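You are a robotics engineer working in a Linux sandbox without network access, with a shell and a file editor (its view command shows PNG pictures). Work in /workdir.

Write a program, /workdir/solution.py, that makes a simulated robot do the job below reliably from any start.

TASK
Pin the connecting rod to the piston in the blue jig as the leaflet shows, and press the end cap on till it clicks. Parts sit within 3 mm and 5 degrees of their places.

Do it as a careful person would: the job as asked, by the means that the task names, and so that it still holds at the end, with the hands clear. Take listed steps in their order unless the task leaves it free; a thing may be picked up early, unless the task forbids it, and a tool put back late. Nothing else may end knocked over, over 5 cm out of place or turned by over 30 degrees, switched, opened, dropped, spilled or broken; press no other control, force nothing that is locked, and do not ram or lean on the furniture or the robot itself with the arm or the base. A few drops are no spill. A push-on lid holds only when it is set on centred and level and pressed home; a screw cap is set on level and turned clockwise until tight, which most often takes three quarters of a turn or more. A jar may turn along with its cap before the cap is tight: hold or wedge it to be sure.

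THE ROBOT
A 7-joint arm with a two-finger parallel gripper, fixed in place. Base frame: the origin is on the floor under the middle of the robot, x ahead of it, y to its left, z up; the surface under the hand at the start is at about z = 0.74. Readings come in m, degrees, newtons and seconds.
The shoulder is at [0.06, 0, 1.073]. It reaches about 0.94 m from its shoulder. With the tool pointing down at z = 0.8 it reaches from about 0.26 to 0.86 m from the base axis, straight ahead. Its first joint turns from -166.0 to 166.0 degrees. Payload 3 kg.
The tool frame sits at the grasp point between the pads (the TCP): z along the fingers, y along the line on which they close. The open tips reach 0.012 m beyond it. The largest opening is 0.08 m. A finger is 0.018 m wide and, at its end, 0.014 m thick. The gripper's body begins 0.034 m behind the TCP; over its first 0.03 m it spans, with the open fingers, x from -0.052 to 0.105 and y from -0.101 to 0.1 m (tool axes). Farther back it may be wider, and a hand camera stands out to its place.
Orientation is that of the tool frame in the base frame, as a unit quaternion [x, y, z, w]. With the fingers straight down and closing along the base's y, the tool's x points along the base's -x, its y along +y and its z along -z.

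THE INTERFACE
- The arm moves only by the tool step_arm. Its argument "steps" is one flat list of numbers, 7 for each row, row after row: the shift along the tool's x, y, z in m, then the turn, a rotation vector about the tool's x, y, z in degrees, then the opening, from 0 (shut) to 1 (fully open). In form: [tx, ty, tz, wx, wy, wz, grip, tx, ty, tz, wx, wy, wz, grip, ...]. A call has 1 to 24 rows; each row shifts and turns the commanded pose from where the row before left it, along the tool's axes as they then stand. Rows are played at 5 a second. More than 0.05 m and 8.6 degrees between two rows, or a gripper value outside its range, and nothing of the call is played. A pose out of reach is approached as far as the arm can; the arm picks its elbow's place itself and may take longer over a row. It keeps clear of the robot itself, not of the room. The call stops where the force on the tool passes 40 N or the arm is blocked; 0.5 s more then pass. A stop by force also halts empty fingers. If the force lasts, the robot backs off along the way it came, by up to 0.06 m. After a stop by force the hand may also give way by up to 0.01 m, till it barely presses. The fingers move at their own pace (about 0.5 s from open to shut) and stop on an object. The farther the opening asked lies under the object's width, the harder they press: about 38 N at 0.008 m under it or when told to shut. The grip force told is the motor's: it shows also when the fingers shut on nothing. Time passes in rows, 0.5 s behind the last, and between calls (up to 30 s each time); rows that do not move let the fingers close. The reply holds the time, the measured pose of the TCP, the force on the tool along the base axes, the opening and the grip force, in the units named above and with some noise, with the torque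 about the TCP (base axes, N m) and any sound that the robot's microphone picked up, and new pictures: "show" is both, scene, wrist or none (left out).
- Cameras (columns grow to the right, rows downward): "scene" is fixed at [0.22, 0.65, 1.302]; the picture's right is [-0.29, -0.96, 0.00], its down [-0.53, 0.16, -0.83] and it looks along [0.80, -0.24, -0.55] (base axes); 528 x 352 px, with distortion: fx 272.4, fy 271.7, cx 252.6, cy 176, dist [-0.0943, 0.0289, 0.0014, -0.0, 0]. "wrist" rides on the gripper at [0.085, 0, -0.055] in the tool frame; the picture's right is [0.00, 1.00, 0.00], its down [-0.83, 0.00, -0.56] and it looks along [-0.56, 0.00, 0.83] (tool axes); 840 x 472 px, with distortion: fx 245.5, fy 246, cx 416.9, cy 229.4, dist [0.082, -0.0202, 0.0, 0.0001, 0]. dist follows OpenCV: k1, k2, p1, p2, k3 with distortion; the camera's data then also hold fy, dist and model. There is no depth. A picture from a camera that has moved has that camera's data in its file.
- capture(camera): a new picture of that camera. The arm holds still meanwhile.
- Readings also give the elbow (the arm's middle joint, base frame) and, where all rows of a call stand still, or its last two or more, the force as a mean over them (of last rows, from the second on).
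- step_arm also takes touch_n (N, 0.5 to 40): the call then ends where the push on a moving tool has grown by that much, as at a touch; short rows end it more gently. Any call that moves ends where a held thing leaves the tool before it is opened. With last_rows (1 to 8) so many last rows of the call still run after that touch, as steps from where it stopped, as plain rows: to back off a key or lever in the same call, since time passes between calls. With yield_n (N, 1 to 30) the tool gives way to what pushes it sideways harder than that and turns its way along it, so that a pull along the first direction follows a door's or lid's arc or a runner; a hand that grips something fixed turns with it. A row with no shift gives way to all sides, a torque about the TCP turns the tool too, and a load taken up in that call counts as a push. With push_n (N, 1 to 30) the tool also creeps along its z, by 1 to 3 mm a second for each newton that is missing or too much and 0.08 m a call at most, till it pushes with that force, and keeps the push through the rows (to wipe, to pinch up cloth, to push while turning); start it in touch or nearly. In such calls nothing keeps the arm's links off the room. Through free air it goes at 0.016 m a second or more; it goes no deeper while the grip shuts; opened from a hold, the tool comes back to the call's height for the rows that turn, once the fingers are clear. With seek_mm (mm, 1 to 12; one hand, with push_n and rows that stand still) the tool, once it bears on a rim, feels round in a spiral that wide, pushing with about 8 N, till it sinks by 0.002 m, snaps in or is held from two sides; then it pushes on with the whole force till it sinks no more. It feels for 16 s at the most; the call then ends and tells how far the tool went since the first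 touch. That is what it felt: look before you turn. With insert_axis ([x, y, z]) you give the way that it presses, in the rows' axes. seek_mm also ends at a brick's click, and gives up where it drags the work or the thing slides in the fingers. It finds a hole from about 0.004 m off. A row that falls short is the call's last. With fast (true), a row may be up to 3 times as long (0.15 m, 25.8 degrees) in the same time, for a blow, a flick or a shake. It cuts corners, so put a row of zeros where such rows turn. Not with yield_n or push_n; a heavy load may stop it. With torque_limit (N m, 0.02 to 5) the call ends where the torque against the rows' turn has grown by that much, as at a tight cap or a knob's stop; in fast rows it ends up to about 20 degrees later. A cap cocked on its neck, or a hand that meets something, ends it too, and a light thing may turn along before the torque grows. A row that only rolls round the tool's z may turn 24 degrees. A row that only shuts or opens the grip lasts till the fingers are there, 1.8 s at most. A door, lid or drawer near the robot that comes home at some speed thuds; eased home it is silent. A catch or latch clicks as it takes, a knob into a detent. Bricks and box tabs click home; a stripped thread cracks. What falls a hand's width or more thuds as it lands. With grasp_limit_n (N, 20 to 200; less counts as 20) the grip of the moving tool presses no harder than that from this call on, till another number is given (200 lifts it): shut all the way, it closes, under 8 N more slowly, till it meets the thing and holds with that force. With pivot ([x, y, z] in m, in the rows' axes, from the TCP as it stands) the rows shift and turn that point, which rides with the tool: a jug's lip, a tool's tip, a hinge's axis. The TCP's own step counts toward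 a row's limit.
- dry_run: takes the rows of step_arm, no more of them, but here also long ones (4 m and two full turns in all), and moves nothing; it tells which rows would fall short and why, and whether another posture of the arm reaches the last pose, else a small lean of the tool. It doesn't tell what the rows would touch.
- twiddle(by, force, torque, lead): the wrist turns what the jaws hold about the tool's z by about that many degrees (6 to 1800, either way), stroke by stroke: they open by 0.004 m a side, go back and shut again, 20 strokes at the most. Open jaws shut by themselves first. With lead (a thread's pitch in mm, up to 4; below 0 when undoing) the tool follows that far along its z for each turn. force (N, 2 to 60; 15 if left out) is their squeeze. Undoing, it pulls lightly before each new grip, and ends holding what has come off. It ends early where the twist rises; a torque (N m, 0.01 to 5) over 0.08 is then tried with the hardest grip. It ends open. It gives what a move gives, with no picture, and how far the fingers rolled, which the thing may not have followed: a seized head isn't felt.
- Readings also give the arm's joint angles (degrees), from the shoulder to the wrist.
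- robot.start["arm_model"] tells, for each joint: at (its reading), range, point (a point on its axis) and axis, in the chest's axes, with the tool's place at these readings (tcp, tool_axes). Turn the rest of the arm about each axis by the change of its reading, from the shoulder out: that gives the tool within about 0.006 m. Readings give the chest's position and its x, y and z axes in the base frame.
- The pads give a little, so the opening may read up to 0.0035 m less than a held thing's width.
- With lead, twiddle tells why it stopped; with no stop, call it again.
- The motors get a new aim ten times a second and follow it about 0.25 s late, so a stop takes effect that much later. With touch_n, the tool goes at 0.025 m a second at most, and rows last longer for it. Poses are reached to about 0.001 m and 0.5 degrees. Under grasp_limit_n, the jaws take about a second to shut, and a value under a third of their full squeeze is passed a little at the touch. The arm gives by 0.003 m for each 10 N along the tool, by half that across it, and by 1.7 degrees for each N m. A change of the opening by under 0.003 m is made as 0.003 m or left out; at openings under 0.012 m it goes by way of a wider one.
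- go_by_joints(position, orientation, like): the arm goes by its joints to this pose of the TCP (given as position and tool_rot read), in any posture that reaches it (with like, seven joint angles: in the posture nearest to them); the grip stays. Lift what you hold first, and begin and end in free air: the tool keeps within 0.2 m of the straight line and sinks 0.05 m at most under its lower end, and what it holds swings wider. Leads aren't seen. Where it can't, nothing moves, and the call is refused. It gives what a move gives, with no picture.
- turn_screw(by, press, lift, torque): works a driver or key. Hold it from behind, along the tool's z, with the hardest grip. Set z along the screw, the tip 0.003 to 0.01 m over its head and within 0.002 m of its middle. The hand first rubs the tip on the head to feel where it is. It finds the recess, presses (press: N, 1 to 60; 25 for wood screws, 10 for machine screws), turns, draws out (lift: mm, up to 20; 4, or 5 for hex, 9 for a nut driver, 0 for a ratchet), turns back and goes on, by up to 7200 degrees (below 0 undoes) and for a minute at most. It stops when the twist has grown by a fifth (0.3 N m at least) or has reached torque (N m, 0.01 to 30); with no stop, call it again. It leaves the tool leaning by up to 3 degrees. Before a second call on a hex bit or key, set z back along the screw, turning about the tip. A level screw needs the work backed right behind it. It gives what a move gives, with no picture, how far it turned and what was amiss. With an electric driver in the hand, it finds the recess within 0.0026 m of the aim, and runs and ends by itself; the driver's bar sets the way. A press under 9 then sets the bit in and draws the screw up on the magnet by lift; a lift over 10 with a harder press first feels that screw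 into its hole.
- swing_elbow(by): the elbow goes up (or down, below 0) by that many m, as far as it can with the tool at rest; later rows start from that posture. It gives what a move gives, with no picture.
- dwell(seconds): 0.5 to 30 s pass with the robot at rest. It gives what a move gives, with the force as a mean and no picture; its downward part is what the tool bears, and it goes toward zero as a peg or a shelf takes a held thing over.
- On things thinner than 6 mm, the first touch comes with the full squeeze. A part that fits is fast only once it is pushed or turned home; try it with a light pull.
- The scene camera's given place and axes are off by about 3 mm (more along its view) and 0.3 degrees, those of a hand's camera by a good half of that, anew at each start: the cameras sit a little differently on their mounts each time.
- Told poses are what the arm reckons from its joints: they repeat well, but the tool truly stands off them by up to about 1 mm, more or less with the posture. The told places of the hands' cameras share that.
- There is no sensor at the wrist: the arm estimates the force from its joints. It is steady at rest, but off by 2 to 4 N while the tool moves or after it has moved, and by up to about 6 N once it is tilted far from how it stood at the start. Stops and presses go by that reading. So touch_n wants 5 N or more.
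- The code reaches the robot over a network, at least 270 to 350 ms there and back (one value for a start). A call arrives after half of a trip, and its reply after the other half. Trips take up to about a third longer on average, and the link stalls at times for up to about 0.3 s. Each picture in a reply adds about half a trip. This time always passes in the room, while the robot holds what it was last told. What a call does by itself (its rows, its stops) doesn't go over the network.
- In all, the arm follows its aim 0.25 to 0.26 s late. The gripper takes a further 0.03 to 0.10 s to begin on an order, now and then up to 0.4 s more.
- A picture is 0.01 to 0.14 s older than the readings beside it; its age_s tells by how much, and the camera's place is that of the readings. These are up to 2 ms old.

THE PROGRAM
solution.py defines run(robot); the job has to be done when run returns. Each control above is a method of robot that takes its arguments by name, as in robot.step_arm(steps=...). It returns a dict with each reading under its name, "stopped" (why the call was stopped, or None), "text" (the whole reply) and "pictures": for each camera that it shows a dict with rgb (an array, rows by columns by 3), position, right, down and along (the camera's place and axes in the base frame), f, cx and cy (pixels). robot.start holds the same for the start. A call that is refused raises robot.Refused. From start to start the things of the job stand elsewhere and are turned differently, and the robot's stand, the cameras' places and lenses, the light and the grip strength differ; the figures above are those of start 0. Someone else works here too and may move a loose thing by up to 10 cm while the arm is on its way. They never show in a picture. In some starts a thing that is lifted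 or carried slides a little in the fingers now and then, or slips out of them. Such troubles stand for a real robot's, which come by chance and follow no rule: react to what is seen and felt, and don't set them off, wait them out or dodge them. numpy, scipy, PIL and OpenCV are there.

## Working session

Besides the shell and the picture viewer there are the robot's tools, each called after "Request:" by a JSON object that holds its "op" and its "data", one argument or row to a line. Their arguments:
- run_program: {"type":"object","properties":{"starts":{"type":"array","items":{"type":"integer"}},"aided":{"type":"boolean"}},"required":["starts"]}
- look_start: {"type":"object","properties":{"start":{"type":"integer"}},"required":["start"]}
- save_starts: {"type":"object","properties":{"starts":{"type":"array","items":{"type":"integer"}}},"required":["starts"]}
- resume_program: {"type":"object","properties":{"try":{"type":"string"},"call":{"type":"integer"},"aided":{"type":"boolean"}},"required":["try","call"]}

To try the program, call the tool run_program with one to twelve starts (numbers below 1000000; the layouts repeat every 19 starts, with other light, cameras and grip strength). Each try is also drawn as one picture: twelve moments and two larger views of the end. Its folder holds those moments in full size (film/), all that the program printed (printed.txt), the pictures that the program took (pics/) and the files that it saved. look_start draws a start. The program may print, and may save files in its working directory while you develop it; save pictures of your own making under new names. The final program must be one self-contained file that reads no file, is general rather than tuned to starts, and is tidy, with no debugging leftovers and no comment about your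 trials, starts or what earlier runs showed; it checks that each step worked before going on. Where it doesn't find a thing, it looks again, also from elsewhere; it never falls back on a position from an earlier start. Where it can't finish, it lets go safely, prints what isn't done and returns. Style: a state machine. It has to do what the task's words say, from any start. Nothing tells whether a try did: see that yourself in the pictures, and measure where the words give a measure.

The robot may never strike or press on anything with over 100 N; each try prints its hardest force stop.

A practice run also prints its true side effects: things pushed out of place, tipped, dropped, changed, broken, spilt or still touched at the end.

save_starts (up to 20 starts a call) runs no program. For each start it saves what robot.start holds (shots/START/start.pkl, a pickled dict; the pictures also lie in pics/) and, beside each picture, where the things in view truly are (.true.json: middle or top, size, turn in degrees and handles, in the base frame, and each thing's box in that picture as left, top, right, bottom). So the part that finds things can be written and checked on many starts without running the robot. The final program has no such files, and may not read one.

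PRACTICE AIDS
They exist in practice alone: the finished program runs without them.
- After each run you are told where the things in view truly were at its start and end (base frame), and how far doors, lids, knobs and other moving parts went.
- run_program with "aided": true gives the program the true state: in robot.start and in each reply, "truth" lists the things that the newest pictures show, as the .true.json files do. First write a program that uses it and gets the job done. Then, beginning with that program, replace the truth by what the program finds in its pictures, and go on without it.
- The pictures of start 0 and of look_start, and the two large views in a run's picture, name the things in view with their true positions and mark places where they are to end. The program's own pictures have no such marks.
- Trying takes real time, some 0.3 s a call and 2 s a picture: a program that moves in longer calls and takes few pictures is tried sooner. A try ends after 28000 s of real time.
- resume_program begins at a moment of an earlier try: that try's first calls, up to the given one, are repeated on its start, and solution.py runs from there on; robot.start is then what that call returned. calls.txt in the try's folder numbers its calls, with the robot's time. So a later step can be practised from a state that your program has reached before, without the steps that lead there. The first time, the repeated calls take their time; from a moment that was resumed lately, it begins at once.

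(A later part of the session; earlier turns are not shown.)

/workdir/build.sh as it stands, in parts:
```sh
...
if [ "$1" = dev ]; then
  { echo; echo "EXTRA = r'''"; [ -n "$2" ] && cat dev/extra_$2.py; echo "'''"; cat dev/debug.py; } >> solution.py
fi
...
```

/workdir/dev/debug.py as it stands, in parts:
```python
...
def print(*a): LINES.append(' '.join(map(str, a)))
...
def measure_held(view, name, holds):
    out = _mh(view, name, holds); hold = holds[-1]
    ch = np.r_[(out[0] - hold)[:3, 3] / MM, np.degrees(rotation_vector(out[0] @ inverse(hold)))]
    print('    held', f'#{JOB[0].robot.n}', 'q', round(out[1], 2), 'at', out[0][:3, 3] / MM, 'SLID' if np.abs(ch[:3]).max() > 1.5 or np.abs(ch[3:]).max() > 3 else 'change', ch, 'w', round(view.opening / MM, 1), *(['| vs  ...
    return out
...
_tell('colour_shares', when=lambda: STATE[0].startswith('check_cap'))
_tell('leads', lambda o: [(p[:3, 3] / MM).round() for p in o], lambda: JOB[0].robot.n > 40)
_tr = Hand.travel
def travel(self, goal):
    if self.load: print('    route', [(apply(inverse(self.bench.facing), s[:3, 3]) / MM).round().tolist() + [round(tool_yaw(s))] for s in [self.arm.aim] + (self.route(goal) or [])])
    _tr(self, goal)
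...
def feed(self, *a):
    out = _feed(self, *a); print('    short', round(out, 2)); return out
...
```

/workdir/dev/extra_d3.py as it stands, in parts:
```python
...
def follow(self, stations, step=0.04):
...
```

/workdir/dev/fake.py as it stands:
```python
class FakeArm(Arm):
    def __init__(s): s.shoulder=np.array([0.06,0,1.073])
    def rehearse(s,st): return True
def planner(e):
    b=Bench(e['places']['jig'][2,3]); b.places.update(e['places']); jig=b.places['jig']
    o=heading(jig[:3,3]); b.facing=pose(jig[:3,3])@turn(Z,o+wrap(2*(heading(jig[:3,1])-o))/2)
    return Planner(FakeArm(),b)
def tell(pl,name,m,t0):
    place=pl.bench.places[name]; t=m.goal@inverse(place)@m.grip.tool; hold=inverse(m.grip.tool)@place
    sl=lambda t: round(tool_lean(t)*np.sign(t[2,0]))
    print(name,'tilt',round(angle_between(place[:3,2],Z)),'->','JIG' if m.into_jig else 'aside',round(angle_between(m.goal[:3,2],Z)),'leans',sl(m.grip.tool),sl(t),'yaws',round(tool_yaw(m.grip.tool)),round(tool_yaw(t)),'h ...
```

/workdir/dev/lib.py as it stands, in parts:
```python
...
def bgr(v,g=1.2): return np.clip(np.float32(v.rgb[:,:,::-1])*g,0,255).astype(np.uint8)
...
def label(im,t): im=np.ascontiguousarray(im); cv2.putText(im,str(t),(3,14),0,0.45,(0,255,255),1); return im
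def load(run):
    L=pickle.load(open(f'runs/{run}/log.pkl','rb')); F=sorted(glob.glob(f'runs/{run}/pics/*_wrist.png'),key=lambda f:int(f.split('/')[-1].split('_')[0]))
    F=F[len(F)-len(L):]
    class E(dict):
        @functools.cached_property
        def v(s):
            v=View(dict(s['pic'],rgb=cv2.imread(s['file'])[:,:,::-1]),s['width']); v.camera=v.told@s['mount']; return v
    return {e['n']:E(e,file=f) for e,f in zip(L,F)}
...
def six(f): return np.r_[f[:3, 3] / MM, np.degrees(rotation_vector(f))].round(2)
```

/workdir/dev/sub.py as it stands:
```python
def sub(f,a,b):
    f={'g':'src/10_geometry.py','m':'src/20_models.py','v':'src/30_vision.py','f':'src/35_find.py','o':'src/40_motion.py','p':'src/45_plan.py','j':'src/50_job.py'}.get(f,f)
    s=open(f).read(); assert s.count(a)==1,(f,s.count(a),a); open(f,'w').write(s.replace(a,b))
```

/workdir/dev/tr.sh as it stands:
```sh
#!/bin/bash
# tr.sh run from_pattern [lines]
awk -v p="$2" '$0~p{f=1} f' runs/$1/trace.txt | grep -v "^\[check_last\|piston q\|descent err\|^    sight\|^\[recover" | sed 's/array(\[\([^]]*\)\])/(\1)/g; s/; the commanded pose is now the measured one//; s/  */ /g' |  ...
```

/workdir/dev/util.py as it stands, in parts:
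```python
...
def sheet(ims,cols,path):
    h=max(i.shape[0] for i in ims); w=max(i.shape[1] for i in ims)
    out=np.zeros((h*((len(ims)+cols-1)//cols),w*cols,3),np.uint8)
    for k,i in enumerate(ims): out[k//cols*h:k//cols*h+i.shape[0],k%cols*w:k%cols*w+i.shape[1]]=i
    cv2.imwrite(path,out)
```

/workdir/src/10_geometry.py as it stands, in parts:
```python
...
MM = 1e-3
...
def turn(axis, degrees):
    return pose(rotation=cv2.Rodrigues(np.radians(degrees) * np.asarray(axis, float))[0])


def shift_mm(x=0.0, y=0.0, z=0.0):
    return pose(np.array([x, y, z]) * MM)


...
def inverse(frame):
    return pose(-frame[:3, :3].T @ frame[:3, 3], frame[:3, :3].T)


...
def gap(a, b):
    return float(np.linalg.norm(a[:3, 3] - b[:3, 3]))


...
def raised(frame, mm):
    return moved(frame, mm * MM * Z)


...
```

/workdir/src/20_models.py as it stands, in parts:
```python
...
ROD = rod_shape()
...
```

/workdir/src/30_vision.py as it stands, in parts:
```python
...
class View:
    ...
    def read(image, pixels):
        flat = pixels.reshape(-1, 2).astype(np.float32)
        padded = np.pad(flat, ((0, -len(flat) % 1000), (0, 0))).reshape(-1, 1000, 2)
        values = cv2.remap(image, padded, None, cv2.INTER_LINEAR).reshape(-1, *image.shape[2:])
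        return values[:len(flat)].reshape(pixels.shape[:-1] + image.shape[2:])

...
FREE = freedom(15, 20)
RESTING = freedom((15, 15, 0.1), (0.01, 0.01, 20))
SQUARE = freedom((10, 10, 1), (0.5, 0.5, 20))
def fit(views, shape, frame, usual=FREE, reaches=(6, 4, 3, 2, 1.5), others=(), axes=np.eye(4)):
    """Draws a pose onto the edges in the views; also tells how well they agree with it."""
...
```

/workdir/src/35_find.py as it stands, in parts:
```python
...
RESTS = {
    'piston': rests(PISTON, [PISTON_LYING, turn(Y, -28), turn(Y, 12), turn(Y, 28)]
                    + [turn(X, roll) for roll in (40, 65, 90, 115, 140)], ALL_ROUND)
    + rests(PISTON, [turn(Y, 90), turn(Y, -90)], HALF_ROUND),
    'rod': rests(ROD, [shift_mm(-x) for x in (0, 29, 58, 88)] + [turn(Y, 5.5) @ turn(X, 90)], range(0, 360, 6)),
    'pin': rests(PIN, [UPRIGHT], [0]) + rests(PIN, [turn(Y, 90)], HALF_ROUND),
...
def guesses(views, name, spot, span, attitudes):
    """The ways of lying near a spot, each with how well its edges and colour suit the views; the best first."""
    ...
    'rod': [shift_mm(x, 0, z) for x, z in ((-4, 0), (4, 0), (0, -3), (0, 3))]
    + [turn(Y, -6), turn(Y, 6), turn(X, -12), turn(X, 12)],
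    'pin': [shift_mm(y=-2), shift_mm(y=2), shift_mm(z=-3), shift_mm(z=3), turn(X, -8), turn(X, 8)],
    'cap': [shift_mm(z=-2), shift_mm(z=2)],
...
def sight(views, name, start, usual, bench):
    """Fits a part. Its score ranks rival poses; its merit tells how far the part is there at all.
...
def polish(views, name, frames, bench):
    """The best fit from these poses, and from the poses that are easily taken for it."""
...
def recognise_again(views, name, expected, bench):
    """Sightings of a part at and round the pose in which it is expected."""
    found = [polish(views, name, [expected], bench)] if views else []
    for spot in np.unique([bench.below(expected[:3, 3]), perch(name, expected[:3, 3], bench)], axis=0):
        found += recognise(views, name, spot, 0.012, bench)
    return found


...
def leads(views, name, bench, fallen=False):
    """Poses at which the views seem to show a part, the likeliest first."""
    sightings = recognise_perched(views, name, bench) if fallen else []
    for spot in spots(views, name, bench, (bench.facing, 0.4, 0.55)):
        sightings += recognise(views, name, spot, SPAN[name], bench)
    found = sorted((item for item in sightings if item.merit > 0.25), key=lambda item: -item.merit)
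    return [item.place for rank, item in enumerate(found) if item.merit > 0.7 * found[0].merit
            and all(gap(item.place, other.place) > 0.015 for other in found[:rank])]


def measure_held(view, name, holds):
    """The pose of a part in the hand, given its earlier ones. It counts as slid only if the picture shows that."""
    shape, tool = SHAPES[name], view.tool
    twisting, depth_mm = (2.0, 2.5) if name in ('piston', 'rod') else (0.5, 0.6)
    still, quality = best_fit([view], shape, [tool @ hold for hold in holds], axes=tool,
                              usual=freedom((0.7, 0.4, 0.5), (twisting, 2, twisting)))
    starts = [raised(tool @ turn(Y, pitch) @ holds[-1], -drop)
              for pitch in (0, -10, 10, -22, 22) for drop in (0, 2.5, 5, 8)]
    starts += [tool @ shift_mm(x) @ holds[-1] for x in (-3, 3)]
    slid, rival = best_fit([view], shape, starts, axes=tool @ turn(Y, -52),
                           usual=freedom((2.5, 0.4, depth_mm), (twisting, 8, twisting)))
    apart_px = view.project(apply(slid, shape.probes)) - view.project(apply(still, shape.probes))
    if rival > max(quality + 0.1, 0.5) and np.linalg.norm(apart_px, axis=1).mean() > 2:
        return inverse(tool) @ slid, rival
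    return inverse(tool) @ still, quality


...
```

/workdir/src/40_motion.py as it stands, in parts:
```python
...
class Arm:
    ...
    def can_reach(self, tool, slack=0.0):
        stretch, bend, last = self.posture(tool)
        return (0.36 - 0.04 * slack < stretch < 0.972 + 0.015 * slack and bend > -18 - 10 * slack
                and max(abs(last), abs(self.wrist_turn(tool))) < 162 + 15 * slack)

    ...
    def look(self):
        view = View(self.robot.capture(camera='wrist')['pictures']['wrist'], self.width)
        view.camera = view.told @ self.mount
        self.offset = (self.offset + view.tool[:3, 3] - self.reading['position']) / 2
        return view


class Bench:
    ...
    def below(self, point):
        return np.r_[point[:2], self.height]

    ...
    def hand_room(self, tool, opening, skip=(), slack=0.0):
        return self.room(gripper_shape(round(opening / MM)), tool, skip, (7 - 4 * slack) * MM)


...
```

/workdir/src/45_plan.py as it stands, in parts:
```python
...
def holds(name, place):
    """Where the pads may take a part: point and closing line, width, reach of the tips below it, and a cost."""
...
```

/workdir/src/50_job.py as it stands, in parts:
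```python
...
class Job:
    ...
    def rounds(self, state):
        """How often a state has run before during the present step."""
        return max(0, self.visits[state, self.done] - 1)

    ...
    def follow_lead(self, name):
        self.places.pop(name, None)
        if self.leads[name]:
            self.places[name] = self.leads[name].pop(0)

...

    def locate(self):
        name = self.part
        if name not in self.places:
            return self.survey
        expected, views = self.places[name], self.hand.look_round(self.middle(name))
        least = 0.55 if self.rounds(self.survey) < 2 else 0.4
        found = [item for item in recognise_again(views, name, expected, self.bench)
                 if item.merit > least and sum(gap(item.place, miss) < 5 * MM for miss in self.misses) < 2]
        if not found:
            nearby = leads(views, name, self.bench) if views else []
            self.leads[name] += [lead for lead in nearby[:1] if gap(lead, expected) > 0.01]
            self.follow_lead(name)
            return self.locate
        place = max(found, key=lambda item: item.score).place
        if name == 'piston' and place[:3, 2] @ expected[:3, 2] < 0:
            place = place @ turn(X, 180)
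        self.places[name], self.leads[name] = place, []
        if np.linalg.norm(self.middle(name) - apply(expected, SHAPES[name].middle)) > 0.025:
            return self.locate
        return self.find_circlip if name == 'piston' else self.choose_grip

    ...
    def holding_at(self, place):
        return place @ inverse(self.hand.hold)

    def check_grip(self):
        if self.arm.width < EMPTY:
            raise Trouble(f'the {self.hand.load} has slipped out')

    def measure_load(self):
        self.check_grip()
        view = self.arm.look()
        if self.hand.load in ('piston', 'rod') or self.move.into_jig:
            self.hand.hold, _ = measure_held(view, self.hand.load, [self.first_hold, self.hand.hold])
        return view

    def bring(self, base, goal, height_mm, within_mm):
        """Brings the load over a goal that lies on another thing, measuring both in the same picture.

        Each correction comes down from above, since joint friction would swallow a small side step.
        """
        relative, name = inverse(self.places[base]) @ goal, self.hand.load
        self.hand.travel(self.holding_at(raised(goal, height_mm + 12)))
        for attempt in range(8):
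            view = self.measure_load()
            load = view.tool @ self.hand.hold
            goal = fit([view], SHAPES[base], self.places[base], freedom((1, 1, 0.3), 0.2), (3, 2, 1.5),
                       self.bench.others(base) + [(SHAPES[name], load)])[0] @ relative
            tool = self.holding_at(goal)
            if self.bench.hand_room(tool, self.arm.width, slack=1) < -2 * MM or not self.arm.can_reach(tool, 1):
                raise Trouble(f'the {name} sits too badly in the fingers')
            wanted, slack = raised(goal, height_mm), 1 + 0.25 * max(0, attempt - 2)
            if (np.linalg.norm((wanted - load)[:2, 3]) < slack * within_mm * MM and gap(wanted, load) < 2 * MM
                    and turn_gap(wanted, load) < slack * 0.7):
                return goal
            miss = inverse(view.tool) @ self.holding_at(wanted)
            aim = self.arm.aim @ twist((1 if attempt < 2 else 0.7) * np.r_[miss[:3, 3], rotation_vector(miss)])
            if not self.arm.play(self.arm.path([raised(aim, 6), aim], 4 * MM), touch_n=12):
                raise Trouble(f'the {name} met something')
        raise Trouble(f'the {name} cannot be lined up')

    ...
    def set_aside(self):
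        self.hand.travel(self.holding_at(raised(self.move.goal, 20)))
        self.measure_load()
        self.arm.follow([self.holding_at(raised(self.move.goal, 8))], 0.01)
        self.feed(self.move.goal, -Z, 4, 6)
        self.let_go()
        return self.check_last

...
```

Request:
{"op": "run_program", "data": {
  "starts": [0,1,9,10,12,16],
  "aided": true
}}

```text
start 0: the program ran to its end; ended at 671 s after 354 calls; force stops 0; side effects: none; picture: runs/024_start0/film.png
truly, at the start (base frame, m): piston middle [0.784, 0.013, 0.765], turned -116.0 degrees; connecting rod middle [0.721, 0.332, 0.748], turned 179.0 degrees; piston pin middle [0.725, 0.266, 0.758], turned -45.0 degrees; end cap middle [0.574, 0.256, 0.745], turned 92.0 degrees
truly, at the end (base frame, m): piston middle [0.636, 0.234, 0.78], turned -90.0 degrees; connecting rod middle [0.635, 0.182, 0.779], turned -90.0 degrees; end cap middle [0.636, 0.229, 0.803], turned 17.0 degrees; leaflet middle [0.906, 0.285, 0.873], turned -90.0 degrees
survey set_aside set_aside set_aside lay_piston recover set_aside lay_piston lay_rod recover set_aside lay_rod slide_rod insert_pin recover set_aside insert_pin set_cap recover set_aside set_cap press_cap
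peak MB 374 cpu 76
lay_piston: fault on purpose
lay_rod: fault on purpose
insert_pin: fault on purpose
set_cap: fault on purpose
Done: the rod is pinned to the piston and the end cap is home.

start 1: the program ran to its end; ended at 550 s after 295 calls; force stops 0; side effects: none; picture: runs/024_start1/film.png
truly, at the start (base frame, m): piston middle [0.036, 0.62, 0.771], turned 81.0 degrees; connecting rod middle [0.201, 0.773, 0.748], turned 60.0 degrees; piston pin middle [0.072, 0.766, 0.758], turned -62.0 degrees; end cap middle [0.136, 0.563, 0.745], turned -89.0 degrees
truly, at the end (base frame, m): piston middle [-0.035, 0.686, 0.78], turned 0.0 degrees; connecting rod middle [0.018, 0.685, 0.779], turned 0.0 degrees; end cap middle [-0.03, 0.686, 0.802], turned -70.0 degrees; leaflet middle [0.07, 0.961, 0.873], turned 0.0 degrees
survey lay_piston recover set_aside lay_piston lay_rod recover set_aside lay_rod slide_rod insert_pin recover set_aside insert_pin set_cap recover set_aside set_cap press_cap
peak MB 374 cpu 86
lay_piston: fault on purpose
lay_rod: fault on purpose
insert_pin: fault on purpose
set_cap: fault on purpose
Done: the rod is pinned to the piston and the end cap is home.

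start 9: the program ran to its end; ended at 575 s after 310 calls; force stops 0; side effects: none; picture: runs/024_start9/film.png
truly, at the start (base frame, m): piston middle [0.53, 0.153, 0.765], turned 68.0 degrees; connecting rod middle [0.741, 0.039, 0.748], turned -175.0 degrees; end cap middle [0.831, 0.306, 0.745], turned -117.0 degrees
truly, at the end (base frame, m): piston middle [0.635, 0.235, 0.78], turned -90.0 degrees; connecting rod middle [0.635, 0.182, 0.779], turned -90.0 degrees; end cap middle [0.635, 0.231, 0.803], turned 159.0 degrees; leaflet middle [0.969, 0.236, 0.873], turned -91.0 degrees
survey lay_piston recover lay_piston recover set_aside lay_piston lay_rod recover set_aside recover lay_rod slide_rod insert_pin recover set_aside insert_pin set_cap recover set_aside set_cap press_cap
peak MB 374 cpu 85
lay_piston: a move was cut short (stopped in row 5: the held thing left the tool; the commanded pose is now the measured one)
lay_piston: fault on purpose
lay_rod: fault on purpose
set_aside: a move was cut short (stopped in row 6: the held thing left the tool; the commanded pose is now the measured one)
    held #166 q 0.71 at [-38.6   -0.25  12.47] SLID [-3.37  0.02 -0.16  0.12 -2.41 -0.09] w 15.8 | vs seat [-41.28  -0.19  18.43   0.02   2.3    0.38]
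insert_pin: fault on purpose
set_cap: fault on purpose
Done: the rod is pinned to the piston and the end cap is home.

start 10: the program ran to its end; ended at 575 s after 307 calls; force stops 0; side effects: none; picture: runs/024_start10/film.png
truly, at the start (base frame, m): piston middle [0.022, 0.792, 0.767], turned 75.0 degrees; connecting rod middle [0.114, 0.75, 0.748], turned 51.0 degrees; piston pin middle [0.269, 0.695, 0.758], turned -98.0 degrees; end cap middle [0.407, 0.447, 0.745], turned -44.0 degrees
truly, at the end (base frame, m): piston middle [0.215, 0.635, 0.78], turned 0.0 degrees; connecting rod middle [0.268, 0.635, 0.779], turned 0.0 degrees; end cap middle [0.22, 0.636, 0.803], turned -34.0 degrees; leaflet middle [0.162, 0.968, 0.873], turned 0.0 degrees
survey set_aside lay_piston recover set_aside lay_piston lay_rod recover set_aside lay_rod slide_rod insert_pin recover set_aside insert_pin set_cap recover set_aside set_cap press_cap
peak MB 374 cpu 79
lay_piston: fault on purpose
lay_rod: fault on purpose
insert_pin: fault on purpose
set_cap: fault on purpose
Done: the rod is pinned to the piston and the end cap is home.

start 12: the program ran to its end; ended at 696 s after 338 calls; force stops 0; side effects: none; picture: runs/024_start12/film.png
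truly, at the start (base frame, m): piston middle [0.514, 0.133, 0.772], turned -23.0 degrees; connecting rod middle [0.752, 0.031, 0.748], turned 60.0 degrees; piston pin middle [0.511, 0.009, 0.758], turned -165.0 degrees; end cap middle [0.485, -0.057, 0.745], turned -50.0 degrees
truly, at the end (base frame, m): piston middle [0.586, 0.185, 0.78], turned -90.0 degrees; connecting rod middle [0.585, 0.132, 0.779], turned -90.0 degrees; end cap middle [0.586, 0.18, 0.802], turned -73.0 degrees; leaflet middle [0.917, 0.106, 0.873], turned -89.0 degrees
survey lay_piston recover set_aside lay_piston lay_rod recover set_aside survey lay_rod slide_rod insert_pin recover set_aside insert_pin survey set_cap recover set_aside set_cap press_cap
peak MB 374 cpu 187
lay_piston: fault on purpose
lay_rod: fault on purpose
insert_pin: fault on purpose
set_cap: fault on purpose
Done: the rod is pinned to the piston and the end cap is home.

start 16: the program ran to its end; ended at 937 s after 473 calls; force stops 0; side effects: none; picture: runs/024_start16/film.png
truly, at the start (base frame, m): piston middle [0.487, 0.211, 0.765], turned -136.0 degrees; connecting rod middle [0.71, 0.193, 0.748], turned -151.0 degrees; piston pin middle [0.638, -0.055, 0.758], turned 59.0 degrees; end cap middle [0.68, 0.048, 0.745], turned 21.0 degrees
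truly, at the end (base frame, m): piston middle [0.585, 0.185, 0.78], turned -89.0 degrees; connecting rod middle [0.585, 0.132, 0.779], turned -90.0 degrees; end cap middle [0.585, 0.18, 0.803], turned 26.0 degrees; leaflet middle [0.904, 0.199, 0.873], turned -93.0 degrees
survey recover recover recover set_aside set_aside lay_piston recover set_aside lay_piston lay_piston lay_rod recover lay_rod recover lay_rod recover set_aside recover lay_rod slide_rod insert_pin recover set_aside insert_pin set_cap recover set_aside set_cap press_cap
peak MB 374 cpu 152
lift: a move was cut short (stopped in row 5: the held thing left the tool; the commanded pose is now the measured one)
lift: a move was cut short (stopped in row 5: the held thing left the tool; the commanded pose is now the measured one)
lift: a move was cut short (stopped in row 5: the held thing left the tool; the commanded pose is now the measured one)
lay_piston: fault on purpose
lay_rod: a move was cut short (stopped in row 14: the held thing left the tool; the commanded pose is now the measured one)
lay_rod: a move was cut short (stopped in row 9: the held thing left the tool; the commanded pose is now the measured one)
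    held #300 q 0.64 at [-36.26   0.16  12.55] SLID [-1.54  0.08  0.42  1.11 -0.64 -0.19] w 15.9 | vs seat [-40.15  -0.73  17.78   1.47   0.72   0.47]
lay_rod: fault on purpose
set_aside: a move was cut short (stopped in row 8: the held thing left the tool; the commanded pose is now the measured one)
insert_pin: fault on purpose
set_cap: fault on purpose
Done: the rod is pinned to the piston and the end cap is home.
```

```bash
cd /workdir && dev/tr.sh 024_start16 'locate:piston' 125 | grep -v "^ route\|^.find_circ" | cut -c1-150
```

```text
[locate:piston] #22 t=38.1
 recognise_again [(0.72, 1.26, 0.92), (0.72, 1.26, 0.92)]
 piston [486.26 211.24 765. ] tilt 9.8 yaw 44 err [-0.74 0.24 -0. ] 10
 circlip_sign -0.84
 piston [486.26 211.24 765. ] tilt 9.8 yaw 44 err [-0.74 0.24 -0. ] 10
[choose_grip:piston] #28 t=78.3
 move JIG open 76 w 54 pick yaw/lean 44 8 goal [583.98 185.26 783.82] 90 2
[pick:piston] #29 t=78.3
[lift:piston] #36 t=89.7
 #37 t=91.7 {} STOP stopped in row 5: the held thing left the tool [0.4867, 0.2112, 0.8042] [-1.4, -0.9, 2.1] 0.0 
lift: a move was cut short (stopped in row 5: the held thing left the tool)
[locate:piston] #40 t=97.0
 recognise_again [(0.13, 0.13, 0. ), (0.21, 0.14, 0.01)]
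 leads [(488., 127., 768.)]
 cpu 8.8
 piston [485.11 130.03 770.35] tilt 28.7 yaw 132 err [ 1.11 -2.97 3.35] 119
[locate:piston] #44 t=100.9
 recognise_again [(0.31, 0.57, 0.29), (0.7 , 1.24, 0.9 )]
 piston [482.78 132.15 767. ] tilt 60.5 yaw 27 err [-1.22 -0.85 0. ] 119
 circlip_sign 0.75
 piston [482.78 132.15 767. ] tilt 119.5 yaw 27 err [-1.22 -0.85 0. ] 119
[choose_grip:piston] #50 t=122.5
 move aside open 76 w 54 pick yaw/lean -153 24 goal [391. 215.13 782.83] 122 66
[pick:piston] #51 t=122.5
[lift:piston] #59 t=143.4
 #60 t=145.5 {} STOP stopped in row 5: the held thing left the tool [0.4994, 0.1411, 0.8083] [-0.8, -1.1, 1.5] 0.0 
lift: a move was cut short (stopped in row 5: the held thing left the tool)
[locate:piston] #63 t=150.7
 recognise_again [(0.34, 0.62, 0.34), (0.66, 1.21, 0.87)]
 piston [471.55 136.78 766.94] tilt 94.4 yaw 25 err [-0.45 -0.22 -0.06] 94
 circlip_sign -0.84
 piston [471.55 136.78 766.94] tilt 94.4 yaw 25 err [-0.45 -0.22 -0.06] 94
[choose_grip:piston] #70 t=169.5
 move aside open 76 w 54 pick yaw/lean 25 36 goal [397.43 204.92 786.11] 122 50
[pick:piston] #72 t=169.5
[lift:piston] #79 t=185.9
 #80 t=187.7 {} STOP stopped in row 5: the held thing left the tool [0.4879, 0.1452, 0.8099] [-0.6, -1.9, 2.0] 0.0 
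lift: a move was cut short (stopped in row 5: the held thing left the tool)
[locate:piston] #83 t=193.1
 recognise_again [(0.26, 0.42, 0.21), (0.43, 0.94, 0.6 )]
 piston [462.76 122.57 768.45] tilt 119.0 yaw 29 err [-2.24 -0.43 1.45] 121
 circlip_sign 0.81
 piston [462.76 122.57 768.45] tilt 119.0 yaw 29 err [-2.24 -0.43 1.45] 121
[choose_grip:piston] #89 t=205.5
 move aside open 76 w 54 pick yaw/lean -151 28 goal [390.55 215.84 785.02] 122 63
[pick:piston] #91 t=205.5
[lift:piston] #99 t=226.9
 held #101 q 0.8 at [-17.81 0.2 15.67] change [-0.45 0.16 0.06 0.11 -0.01 0.24] w 53.6
[set_aside:piston] #101 t=228.8
 held #103 q 0.75 at [-17.62 0.26 15.69] change [ 0.19 0.06 0.02 -0.05 0.19 -0.11] w 53.6
 #105 t=239.4 {'touch_n': 6} STOP stopped in row 7: touch [0.3923, 0.2153, 0.7861] [-1.1, -0.9, 1.9] 0.0536 
 short 0.05
[locate:piston] #108 t=244.7
 recognise_again [(0.78, 1.32, 0.98), (0.78, 1.32, 0.98)]
 piston [395.69 209.08 766.24] tilt 90.0 yaw 178 err [-1.31 -0.92 0.24] 90
 circlip_sign -0.73
 piston [395.69 209.08 766.24] tilt 90.0 yaw 178 err [-1.31 -0.92 0.24] 90
[choose_grip:piston] #115 t=261.2
 move aside open 76 w 54 pick yaw/lean 64 20 goal [391.62 174.93 766.65] 117 60
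[pick:piston] #116 t=261.2
[lift:piston] #123 t=274.1
 held #125 q 0.69 at [2.16 0.21 9.93] change [ 0.17 0.2 -0.4 -0.01 -0.76 0.14] w 53.9
[set_aside:piston] #125 t=276.0
 held #127 q 0.74 at [2.26 0.21 9.92] change [ 0.09 0. -0.01 0.05 -0.09 0.02] w 53.9
 #129 t=286.7 {'touch_n': 6} STOP stopped in row 6: touch [0.3927, 0.1751, 0.7678] [0.0, 1.1, 1.3] 0.0539 
 short 0.96
[locate:piston] #132 t=292.2 [129.9, 66.7, -63.2, 146.5, 15.9, 42.2, -70.3]
 #134 t=302.0 {'position': [0.4838823053023844, 0.13025651703199964, 1.0199181690080852], 'orientation': [-0.1486226603486349, 0.9888939805817882, 0.0
 recognise_again [(0.65, 1.17, 0.84), (0.65, 1.17, 0.83)]
 piston [394.49 169.57 765.22] tilt 9.5 yaw 117 err [-1.51 -0.43 0.22] 10
 circlip_sign -0.7
 piston [394.49 169.57 765.22] tilt 9.5 yaw 117 err [-1.51 -0.43 0.22] 10
[choose_grip:piston] #140 t=310.6
 move JIG open 76 w 54 pick yaw/lean 117 8 goal [583.98 185.24 783.82] 90 2
[pick:piston] #142 t=310.6
[lift:piston] #149 t=325.9
 held #151 q 0.65 at [5.31 0.25 4.14] change [0.36 0.26 0.05 0.03 0.38 0.14] w 53.6
[lay_piston:piston] #151 t=327.8
 held #153 q 0.69 at [5.23 0.29 4.24] change [-0.08 0.04 0.1 -0.12 0.09 -0.12] w 53.6 | vs seat [-0.38 -0.74 31.38 0.2 0.23 0.01]
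 held #155 q 0.68 at [5.33 0.25 4.09] change [ 0.1 -0.04 -0.14 0.04 -0.13 -0.08] w 53.6 | vs seat [-0.39 -0.31 20.05 -0.07 -0.36 0.09]
lay_piston: fault on purpose
[set_aside:piston] #156 t=336.8
 held #158 q 0.65 at [5.17 0.29 4.2 ] change [-0.17 0.05 0.11 0.09 0.01 0.17] w 53.6
 #160 t=343.9 {'touch_n': 6} STOP stopped in row 6: touch [0.3949, 0.2112, 0.7695] [0.1, 0.2, 2.4] 0.0536 
 short 0.49
[locate:piston] #163 t=349.6
 recognise_again [(0.62, 1.14, 0.8 ), (0.62, 1.14, 0.8 )]
 piston [394.26 211.36 765.08] tilt 9.6 yaw 122 err [-0.74 -0.64 0.08] 10
 circlip_sign -0.73
 piston [394.26 211.36 765.08] tilt 9.6 yaw 122 err [-0.74 -0.64 0.08] 10
[choose_grip:piston] #169 t=360.2
 move JIG open 76 w 54 pick yaw/lean 122 8 goal [583.99 185.24 783.82] 90 2
[pick:piston] #170 t=360.2
[lift:piston] #177 t=374.8
 held #179 q 0.67 at [5.18 0.3 4.41] change [ 0.01 0.28 -0.42 0.16 0.46 -0.01] w 53.6
[lay_piston:piston] #179 t=376.6
 held #181 q 0.69 at [5.15 0.3 4.47] change [-0.03 0.01 0.06 -0.1 0.04 -0.04] w 53.6 | vs seat [-0.21 0.45 31.52 0.04 0.07 0.02]
 held #183 q 0.25 at [ 5.33 -0.12 5.45] change [ 0.18 -0.42 0.97 -1.08 0.46 -1.2 ] w 53.9 | vs seat [-0.36 -1.3 19.93 1.11 0.48 1.19]
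 held #185 q 0.25 at [5.44 0.06 5.51] change [ 0.11 0.18 0.06 -0.93 0.28 0.21] w 53.7 | vs seat [-0.56 0.04 19.61 0.85 0.3 -0.48]
 held #187 q 0.26 at [5.46 0.13 5.43] change [ 0.02 0.07 -0.08 -0.41 0.31 0.07] w 53.7 | vs seat [-0.32 1.03 19.74 1.09 0.2 -0.03]
 held #189 q 0.27 at [ 5.88 -0.04 5.29] change [ 0.42 -0.17 -0.14 0.24 0.91 -0.31] w 53.7 | vs seat [-0.6 -0.14 20.66 -0.24 1.28 0.28]
 held #191 q 0.25 at [ 5.97 -0.05 5.3 ] change [ 0.09 -0.01 0.01 -0.43 -0.4 0.32] w 53.7 | vs seat [-0.58 -0.15 20.81 0.45 -0.29 -0.22]
 #192 t=397.6 {'touch_n': 7} STOP stopped in row 3: touch [0.5844, 0.1847, 0.8045] [-0.3, -3.5, 2.7] 0.0537 
 #193 t=399.3 {'touch_n': 7} STOP stopped in row 4: touch [0.5842, 0.1846, 0.8044] [-0.6, -4.0, 3.4] 0.0537 
 short 19.3
[check_piston:piston] #196 t=405.6
 off seat [-1.45 0.12 19.25 0.39 -0.26 -0.17] -> locate
[locate:piston] #200 t=411.5
 recognise_again [(0.31, 0.52, 0.31), (0.4 , 0.24, 0. ), (0.25, 0.22, 0. ), (0.72, 1.02, 0.72), (0.35, 0.43, 0.35)]
 cpu 15.3
 piston [584.15 192.79 790.7 ] tilt 31.9 yaw 90 err [-0.85 -0.21 -0.3 ] 32
 circlip_sign -0.95
```

```bash
cd /workdir && grep -B9 -A12 "^\[survey:\(rod\|cap\)" runs/024_start12/trace.txt | sed 's/array(\[\([^]]*\)\])/(\1)/g; s/  */ /g' | cut -c1-170
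```

```text
[check_last:rod] #123 t=267.7
[check_piston:rod] #123 t=267.7
 piston q 0.52
 off seat [ 0.58 -0.59 0.24 0.48 -0.76 0.4 ] -> locate
[locate:rod] #127 t=274.9
 recognise_again [(0.5 , 0.69, 0.5 ), (0.45, 0.72, 0.45), (0.44, 0.77, 0.46)]
 leads [(433., 201., 748.)]
 cpu 6.6
[locate:rod] #131 t=280.0
[survey:rod] #131 t=280.0
[find_parts:rod] #151 t=322.1
 leads [(434., 201., 748.)]
 leads [(485., -57., 745.)]
 leads [(511., 9., 758.)]
 cpu 85.7
 rod [395.38 211.21 747.81] tilt 0.1 yaw 165 err [ 0.38 -0.79 -0.19] 0
 pin [511.03 8.69 757.89] tilt 0.3 yaw -8 err [ 0.03 -0.31 -0.11] 0
 cap [485.27 -57.45 745.29] tilt 0.0 yaw -4 err [ 0.27 -0.45 0.29] 0
[locate:rod] #151 t=322.1
 #153 t=358.7 {'position': [0.48422245757914956, 0.12940716111189862, 1.0198866487648823], 'orientation': [-0.14757358560831096, 0.9890510789795978, 0.0, 0.0], 'like': [1
 recognise_again [(0.75, 1.17, 0.85), (0.55, 0.71, 0.41), (0.36, 0.61, 0.36)]
 rod [395.28 211.57 748.11] tilt 1.0 yaw 165 err [ 0.28 -0.43 0.11] 0
--
 short -2.74
[check_pin:pin] #236 t=512.1
 piston q 0.54
 pin_end [15.75 1. ]
 off seat [ 0. 0. -0.85 0. 0. 0. ] -> locate
[locate:cap] #240 t=517.4
 recognise_again [(0.41, 0.69, 0.28), (0.41, 0.69, 0.28)]
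 leads [(485., -57., 744.)]
[locate:cap] #244 t=523.3
[survey:cap] #244 t=523.3
[find_parts:cap] #264 t=559.1
 leads [(431., -2., 744.)]
 cap [430.66 -2.09 744.88] tilt 0.0 yaw 1 err [-0.34 -0.09 -0.12] 0
[locate:cap] #264 t=559.1
 recognise_again [(0.69, 1.24, 0.9 ), (0.7 , 1.25, 0.9 )]
 cap [430.42 -2.1 745.32] tilt 0.1 yaw 0 err [-0.58 -0.1 0.32] 0
[choose_grip:cap] #268 t=568.5
 move JIG open 41 w 19 pick yaw/lean 120 0 goal [585.69 179.13 814.9 ] 89 0
[pick:cap] #269 t=568.5
 sight [0.77 1.31 0.97]
 descent error [ 0.54 0.01 -0.14] aim [-0.01 -0.11 0.04]
[lift:cap] #276 t=585.3
```

```bash
cd /workdir && cat > dev/x.py <<'EOF'
exec(open('dev/lib.py').read())
A=load('024_start16'); B=load('024_start12')
ims=[]
for L,n in ((A,181),(A,183),(B,129),(B,131)):
    ims.append(label(cv2.resize(bgr(L[n].v),None,fx=.75,fy=.75),f"{n} {L[n]['state']}")); print(n,L[n]['joints'])
sheet(ims,2,'pics/a.png')
e=A[183]; print(e['truth']['piston'])
EOF
python dev/x.py
```

```text
181 [22.9, 26.0, -3.1, 125.6, -1.0, 28.3, -69.0]
183 [22.7, 27.6, -2.9, 125.1, -1.0, 27.2, -69.1]
129 [-9.6, 17.8, 31.8, 147.5, -28.7, 19.5, 16.6]
131 [-1.2, 17.9, 32.6, 147.3, -29.3, 19.8, 26.2]
{'name': 'piston', 'centre': [0.586, 0.194, 0.791], 'size': [0.052, 0.054, 0.054], 'yaw': -89.0, 'tilt': 35, 'foot_top_z': [0.753, 0.83]}
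```

View /workdir/pics/a.png

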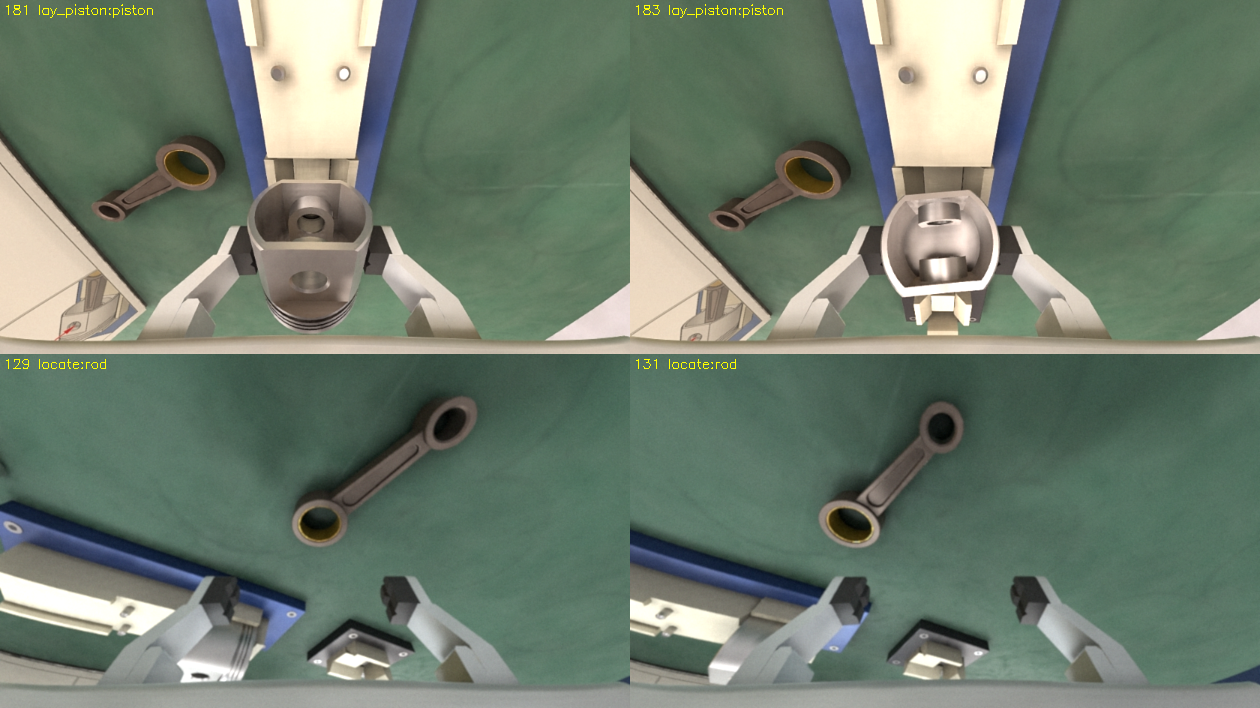

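```bash
cd /workdir && cat > dev/x.py <<'EOF'
exec(open('dev/lib.py').read()); exec(open('dev/fake.py').read())
B=load('024_start12')
print([n for n in B if 120<n<160])
e=B[157] if 157 in B else B[155]
good=B[[n for n in B if n>158][0]]['places']['rod']; print(six(good), B[131]['truth']['connecting rod'])
for n in (125,127,129,131,155,157):
    if n in B:
        f,q=fit([B[n].v],ROD,good,RESTING); print(n,B[n]['joints'],six(inverse(good)@f),round(q,2), B[n].v.eye)
import re
from collections import defaultdict
Q=defaultdict(list)
for t in sorted(glob.glob('runs/0[12]*/trace.txt')):
    if int(t[5:8])<18: continue
    part=None
    for l in open(t):
        m=re.match(r'\[(\w+):(\w*)\]',l)
        if m: part=m[2]
        m=re.match(r'\s+held #(\d+) q ([\d.]+)',l)
        if m: Q[part].append((float(m[2]),t[5:-10],m[1]))
for p,v in Q.items():
    v.sort(); print(p,len(v),np.percentile([x[0] for x in v],[5,25,50]),v[:12])
EOF
python dev/x.py
```

```text
[125, 127, 129, 131, 133, 135, 137, 139, 141, 143, 145, 147, 149, 151, 155, 157]
[433.65 201.2  748.15  -0.27  -1.38 164.86] {'name': 'connecting rod', 'centre': [0.395, 0.212, 0.748], 'size': [0.12, 0.04, 0.016], 'yaw': -15.0, 'tilt': 0, 'foot_top_z': [0.74, 0.756]}
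125 [-12.2, 29.8, 28.2, 116.4, -21.9, 39.2, 11.5] [0. 0. 0. 0. 0. 0.] 0.0 [0.5534 0.134  0.9102]
127 [-5.9, 29.9, 28.7, 116.4, -22.4, 39.2, 18.5] [0. 0. 0. 0. 0. 0.] 0.0 [0.5309 0.2    0.9105]
129 [-9.6, 17.8, 31.8, 147.5, -28.7, 19.5, 16.6] [ 0.36 -0.1   0.01  0.   -0.    0.05] 0.76 [0.374  0.1586 0.8651]
131 [-1.2, 17.9, 32.6, 147.3, -29.3, 19.8, 26.2] [ 0.13 -0.1   0.04 -0.   -0.    0.03] 0.76 [0.337  0.2176 0.8654]
155 [22.1, 14.6, 4.8, 148.5, -4.8, 17.0, -1.0] [-0.07 -0.08 -0.02  0.   -0.    0.06] 0.75 [0.3749 0.159  0.8644]
157 [29.5, 14.6, 6.2, 148.6, -6.1, 17.0, 9.2] [ 0.17  0.02  0.03 -0.    0.    0.02] 0.76 [0.3371 0.2175 0.8648]
piston 162 [0.55 0.63 0.67] [(0.25, '024_start16', '183'), (0.25, '024_start16', '185'), (0.25, '024_start16', '191'), (0.26, '024_start16', '187'), (0.27, '024_start16', '189'), (0.52, '019_start2', '44'), (0.53, '019_start2', '42'), (0.53, '024_start0', '90'), (0.55, '018_start2', '44'), (0.55, '018_start2', '46'), (0.56, '018_start2', '42'), (0.57, '020_start5', '43')]
rod 200 [0.5895 0.66   0.7   ] [(0.53, '024_start1', '112'), (0.55, '020_start15', '122'), (0.56, '024_start1', '110'), (0.56, '024_start1', '114'), (0.57, '019_start13', '166'), (0.57, '019_start13', '170'), (0.57, '020_start13', '75'), (0.57, '024_start1', '148'), (0.58, '018_start11', '70'), (0.58, '020_start13', '77'), (0.59, '018_start2', '141'), (0.59, '018_start2', '143')]
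pin 127 [0.65 0.71 0.73] [(0.56, '024_start12', '228'), (0.58, '024_start16', '372'), (0.59, '024_start1', '186'), (0.63, '018_start7', '137'), (0.63, '021_start8', '225'), (0.63, '024_start12', '205'), (0.65, '018_start3', '134'), (0.65, '019_start14', '212'), (0.66, '018_start3', '136'), (0.66, '018_start4', '228'), (0.67, '018_start3', '140'), (0.67, '018_start3', '142')]
cap 144 [0.65 0.71 0.74] [(0.59, '019_start14', '327'), (0.6, '019_start14', '264'), (0.62, '019_start14', '266'), (0.62, '024_start1', '273'), (0.64, '018_start11', '140'), (0.64, '018_start7', '195'), (0.64, '019_start3', '142'), (0.65, '020_start17', '298'), (0.65, '024_start1', '239'), (0.65, '024_start1', '277'), (0.66, '018_start3', '167'), (0.66, '018_start3', '169')]
```

```bash
cd /workdir && cat > dev/x.py <<'EOF'
exec(open('dev/lib.py').read()); exec(open('dev/fake.py').read())
B=load('024_start12')
good=B[[n for n in B if n>158][0]]['places']['rod']
e=B[131]; pl=planner(e); exp=e['places']['rod']; views=[B[129].v,B[131].v]
print(six(inverse(good)@exp))
for s in recognise_again(views,'rod',exp,pl.bench): print(six(inverse(good)@s.place),np.round(s[1:],2))
for l in leads(views,'rod',pl.bench):
    s=polish(views,'rod',[l],pl.bench); print('lead',six(inverse(good)@l),np.round(s[1:],2))
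for sc,f in guesses(views,'rod',pl.bench.below(exp[:3,3]),0.012,RESTS['rod'])[:8]:
    s=sight(views,'rod',f,FREE,pl.bench); s2=sight(views,'rod',f,SQUARE,pl.bench); print(round(sc,2),six(inverse(good)@f),six(inverse(good)@s.place),np.round(s[1:],2),np.round(s2[1:],2))
EOF
python dev/x.py; dev/tr.sh 024_start12 'lay_rod: fault' 12
```

```text
[ 0.43 -0.14 -0.44  0.9  -0.09  3.53]
[ 0.05  0.18 -0.15  1.69  0.24  2.85] [0.5  0.69 0.5 ]
[ 0.27  5.3   1.91 -1.88  1.13 -3.54] [0.45 0.72 0.45]
[   0.04    4.6     8.68 -178.86    4.57    8.46] [0.44 0.77 0.46]
lead [ 0.24 -0.12  0.02 -0.11 -0.1   0.09] [0.76 1.17 0.85]
1.0 [ 0.7   4.59  0.12  0.97 -0.03 -2.87] [ 0.42  4.79 -0.61 -0.78 -0.49 -3.14] [0.46 0.7  0.46] [0.45 0.7  0.45]
0.92 [-0.63 -1.99  0.01  0.97 -0.08  3.13] [-0.22 -0.27 -0.22  0.68  1.02  0.99] [0.39 0.68 0.41] [0.68 1.08 0.77]
0.76 [  -1.41    0.91    0.06    0.44    1.22 -146.87] [   0.01    0.14   -0.1    -0.04    2.08 -147.51] [0.54 0.69 0.4 ] [0.54 0.69 0.4 ]
0.73 [  -1.41    0.91    0.06    0.39    1.27 -152.87] [   0.12    0.16   -0.04    0.54    2.11 -154.11] [0.53 0.68 0.39] [0.53 0.68 0.39]
0.72 [ 3.59  5.17 11.93 91.01  2.08 -6.52] [ 4.64  4.29 11.3  88.72  3.51 -7.86] [0.39 0.54 0.39] [0.33 0.53 0.33]
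0.72 [  -1.41    0.91    0.06    0.49    1.16 -140.87] [   0.24    0.22   -0.      1.26    1.87 -142.09] [0.52 0.67 0.39] [0.51 0.67 0.38]
0.69 [  -1.41    0.91    0.06    0.33    1.33 -158.86] [   0.08    0.15   -0.12    0.12    2.26 -160.22] [0.49 0.65 0.35] [0.49 0.65 0.35]
0.67 [  -1.41    0.91    0.06    0.2     1.44 -170.86] [  -0.02    0.15   -0.15   -0.62    2.36 -171.82] [0.49 0.63 0.31] [0.5  0.63 0.32]
lay_rod: fault on purpose
[set_aside:rod] #116 t=252.6
 route [[1.0, -77.0, 94.0, 43], [-49.0, -77.0, 94.0, 43], [-151.0, 72.0, 50.0, 122], [-151.0, 72.0, 40.0, 122]]
 held #118 q 0.76 at [-2.67 -0.24 12.26] change [-0.27 -0.13 0.32 0.08 -0.11 -0.45] w 39.4
 #120 t=262.1 {'touch_n': 6} STOP stopped in row 7: touch [0.4332, 0.2021, 0.7604] [-0.1, 0.3, 1.0] 0.0394 
 short -0.49
[check_piston:rod] #123 t=267.7
 off seat [ 0.58 -0.59 0.24 0.48 -0.76 0.4 ] -> locate
[locate:rod] #127 t=274.9
 recognise_again [(0.5 , 0.69, 0.5 ), (0.45, 0.72, 0.45), (0.44, 0.77, 0.46)]
 leads [(433., 201., 748.)]
 cpu 6.6
```

```bash
cd /workdir && cat > dev/x.py <<'EOF'
exec(open('dev/sub.py').read())
sub('f', '''    + [turn(Y, -6), turn(Y, 6), turn(X, -12), turn(X, 12)],''', '''    + [turn(Y, -6), turn(Y, 6), turn(X, -12), turn(X, 12)]
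    + [shift_mm(x) @ turn(Z, yaw) @ shift_mm(-x) for x in (0, 88) for yaw in (-3.5, 3.5)],''')
sub('f', '''    starts = [raised(tool @ turn(Y, pitch) @ holds[-1], -drop)
              for pitch in (0, -10, 10, -22, 22) for drop in (0, 2.5, 5, 8)]
''', '''    pitches = (0, -10, 10, -22, 22) if quality > 0.45 else range(-90, 91, 9)
    starts = [raised(tool @ turn(Y, pitch) @ holds[-1], -drop) for pitch in pitches for drop in (0, 2.5, 5, 8)]
''')
sub('f', '''    """Poses at which the views seem to show a part, the likeliest first."""''', '''    """Sightings of a part anywhere in the views, the likeliest first."""''')
sub('f', '''    return [item.place for rank, item in enumerate(found)''', '''    return [item for rank, item in enumerate(found)''')
sub('j', '''            self.places[name] = self.leads[name].pop(0)''', '''            self.places[name] = self.leads[name].pop(0).place''')
sub('j', '''    def locate(self):
''', '''    def credible(self, sightings):
        """The sightings that are good enough, but for those at which the fingers have twice shut on nothing."""
        least = 0.55 if self.rounds(self.survey) < 2 else 0.4
        return [item for item in sightings
                if item.merit > least and sum(gap(item.place, miss) < 5 * MM for miss in self.misses) < 2]

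    def locate(self):
''')
sub('j', '''        least = 0.55 if self.rounds(self.survey) < 2 else 0.4
        found = [item for item in recognise_again(views, name, expected, self.bench)
                 if item.merit > least and sum(gap(item.place, miss) < 5 * MM for miss in self.misses) < 2]
        if not found:
            nearby = leads(views, name, self.bench) if views else []
            self.leads[name] += [lead for lead in nearby[:1] if gap(lead, expected) > 0.01]
            self.follow_lead(name)
''', '''        found = self.credible(recognise_again(views, name, expected, self.bench))
        if views and not found:
            nearby = leads(views, name, self.bench)[:1]
            found = self.credible(nearby)
            self.leads[name] += [lead for lead in nearby if gap(lead.place, expected) > 0.01]
        if not found:
            self.follow_lead(name)
''')
sub('j', '''        self.check_grip()
        view = self.arm.look()
        if self.hand.load in ('piston', 'rod') or self.move.into_jig:
            self.hand.hold, _ = measure_held(view, self.hand.load, [self.first_hold, self.hand.hold])
        return view
''', '''        """Finds how the part sits in the fingers; returns the picture and how well it shows that."""
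        self.check_grip()
        view = self.arm.look()
        hold, quality = measure_held(view, self.hand.load, [self.first_hold, self.hand.hold])
        if quality > 0.35 and (self.hand.load in ('piston', 'rod') or self.move.into_jig):
            self.hand.hold = hold
        return view, quality
''')
sub('j', '''            view = self.measure_load()
''', '''            view, quality = self.measure_load()
''')
sub('j', '''            if self.bench.hand_room(tool, self.arm.width, slack=1) < -2 * MM or not self.arm.can_reach(tool, 1):
''', '''            if (quality < 0.35 or self.bench.hand_room(tool, self.arm.width, slack=1) < -2 * MM
                    or not self.arm.can_reach(tool, 1)):
''')
sub('j', '''        self.hand.travel(self.holding_at(raised(self.move.goal, 20)))
        self.measure_load()
        self.arm.follow([self.holding_at(raised(self.move.goal, 8))], 0.01)
        self.feed(self.move.goal, -Z, 4, 6)
''', '''        self.hand.travel(self.holding_at(raised(self.move.goal, 25)))
        self.measure_load()
        self.hand.travel(self.holding_at(raised(self.move.goal, 20)))
        self.feed(self.move.goal, -Z, 4, 6)
''')
sub('dev/debug.py', "[(p[:3, 3] / MM).round() for p in o]", "[(p.place[:3, 3] / MM).round() for p in o]")
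EOF
python dev/x.py; cat > dev/x.py <<'EOF'
exec(open('dev/lib.py').read()); exec(open('dev/fake.py').read())
B=load('024_start12')
good=B[[n for n in B if n>158][0]]['places']['rod']
e=B[131]; pl=planner(e); exp=e['places']['rod']; views=[B[129].v,B[131].v]
for s in recognise_again(views,'rod',exp,pl.bench): print(six(inverse(good)@s.place),np.round(s[1:],2))
A=load('024_start16')
for n in (181,183,185):
    e=A[n]; t=time.time(); h,q=measure_held(e.v,'piston',[A[181]['hold']]*2); print(n,q,six(h),six(inverse(A[181]['hold'])@h),time.time()-t)
EOF
python dev/x.py
```

```text
[ 0.24 -0.12  0.01 -0.11 -0.11  0.09] [0.76 1.17 0.85]
[ 0.24 -0.12  0.01 -0.12 -0.11  0.09] [0.76 1.17 0.85]
[   0.04    4.6     8.68 -178.86    4.57    8.46] [0.44 0.77 0.46]
181 0.6919090518593984 [  5.18   0.32   4.44   0.12 178.35  -0.96] [-0.    0.02 -0.03  0.16  0.03  0.04] 0.20172834396362305
183 0.22194703979298092 [   5.49    0.34    4.35   -0.17 -179.7     1.2 ] [-0.31  0.05  0.07  0.31  1.98  0.06] 0.6201176643371582
185 0.19850134062223262 [  4.88   0.62   4.33   0.94 178.09  -0.93] [ 0.3   0.33  0.08  0.14 -0.22  0.56] 0.6215262413024902
```

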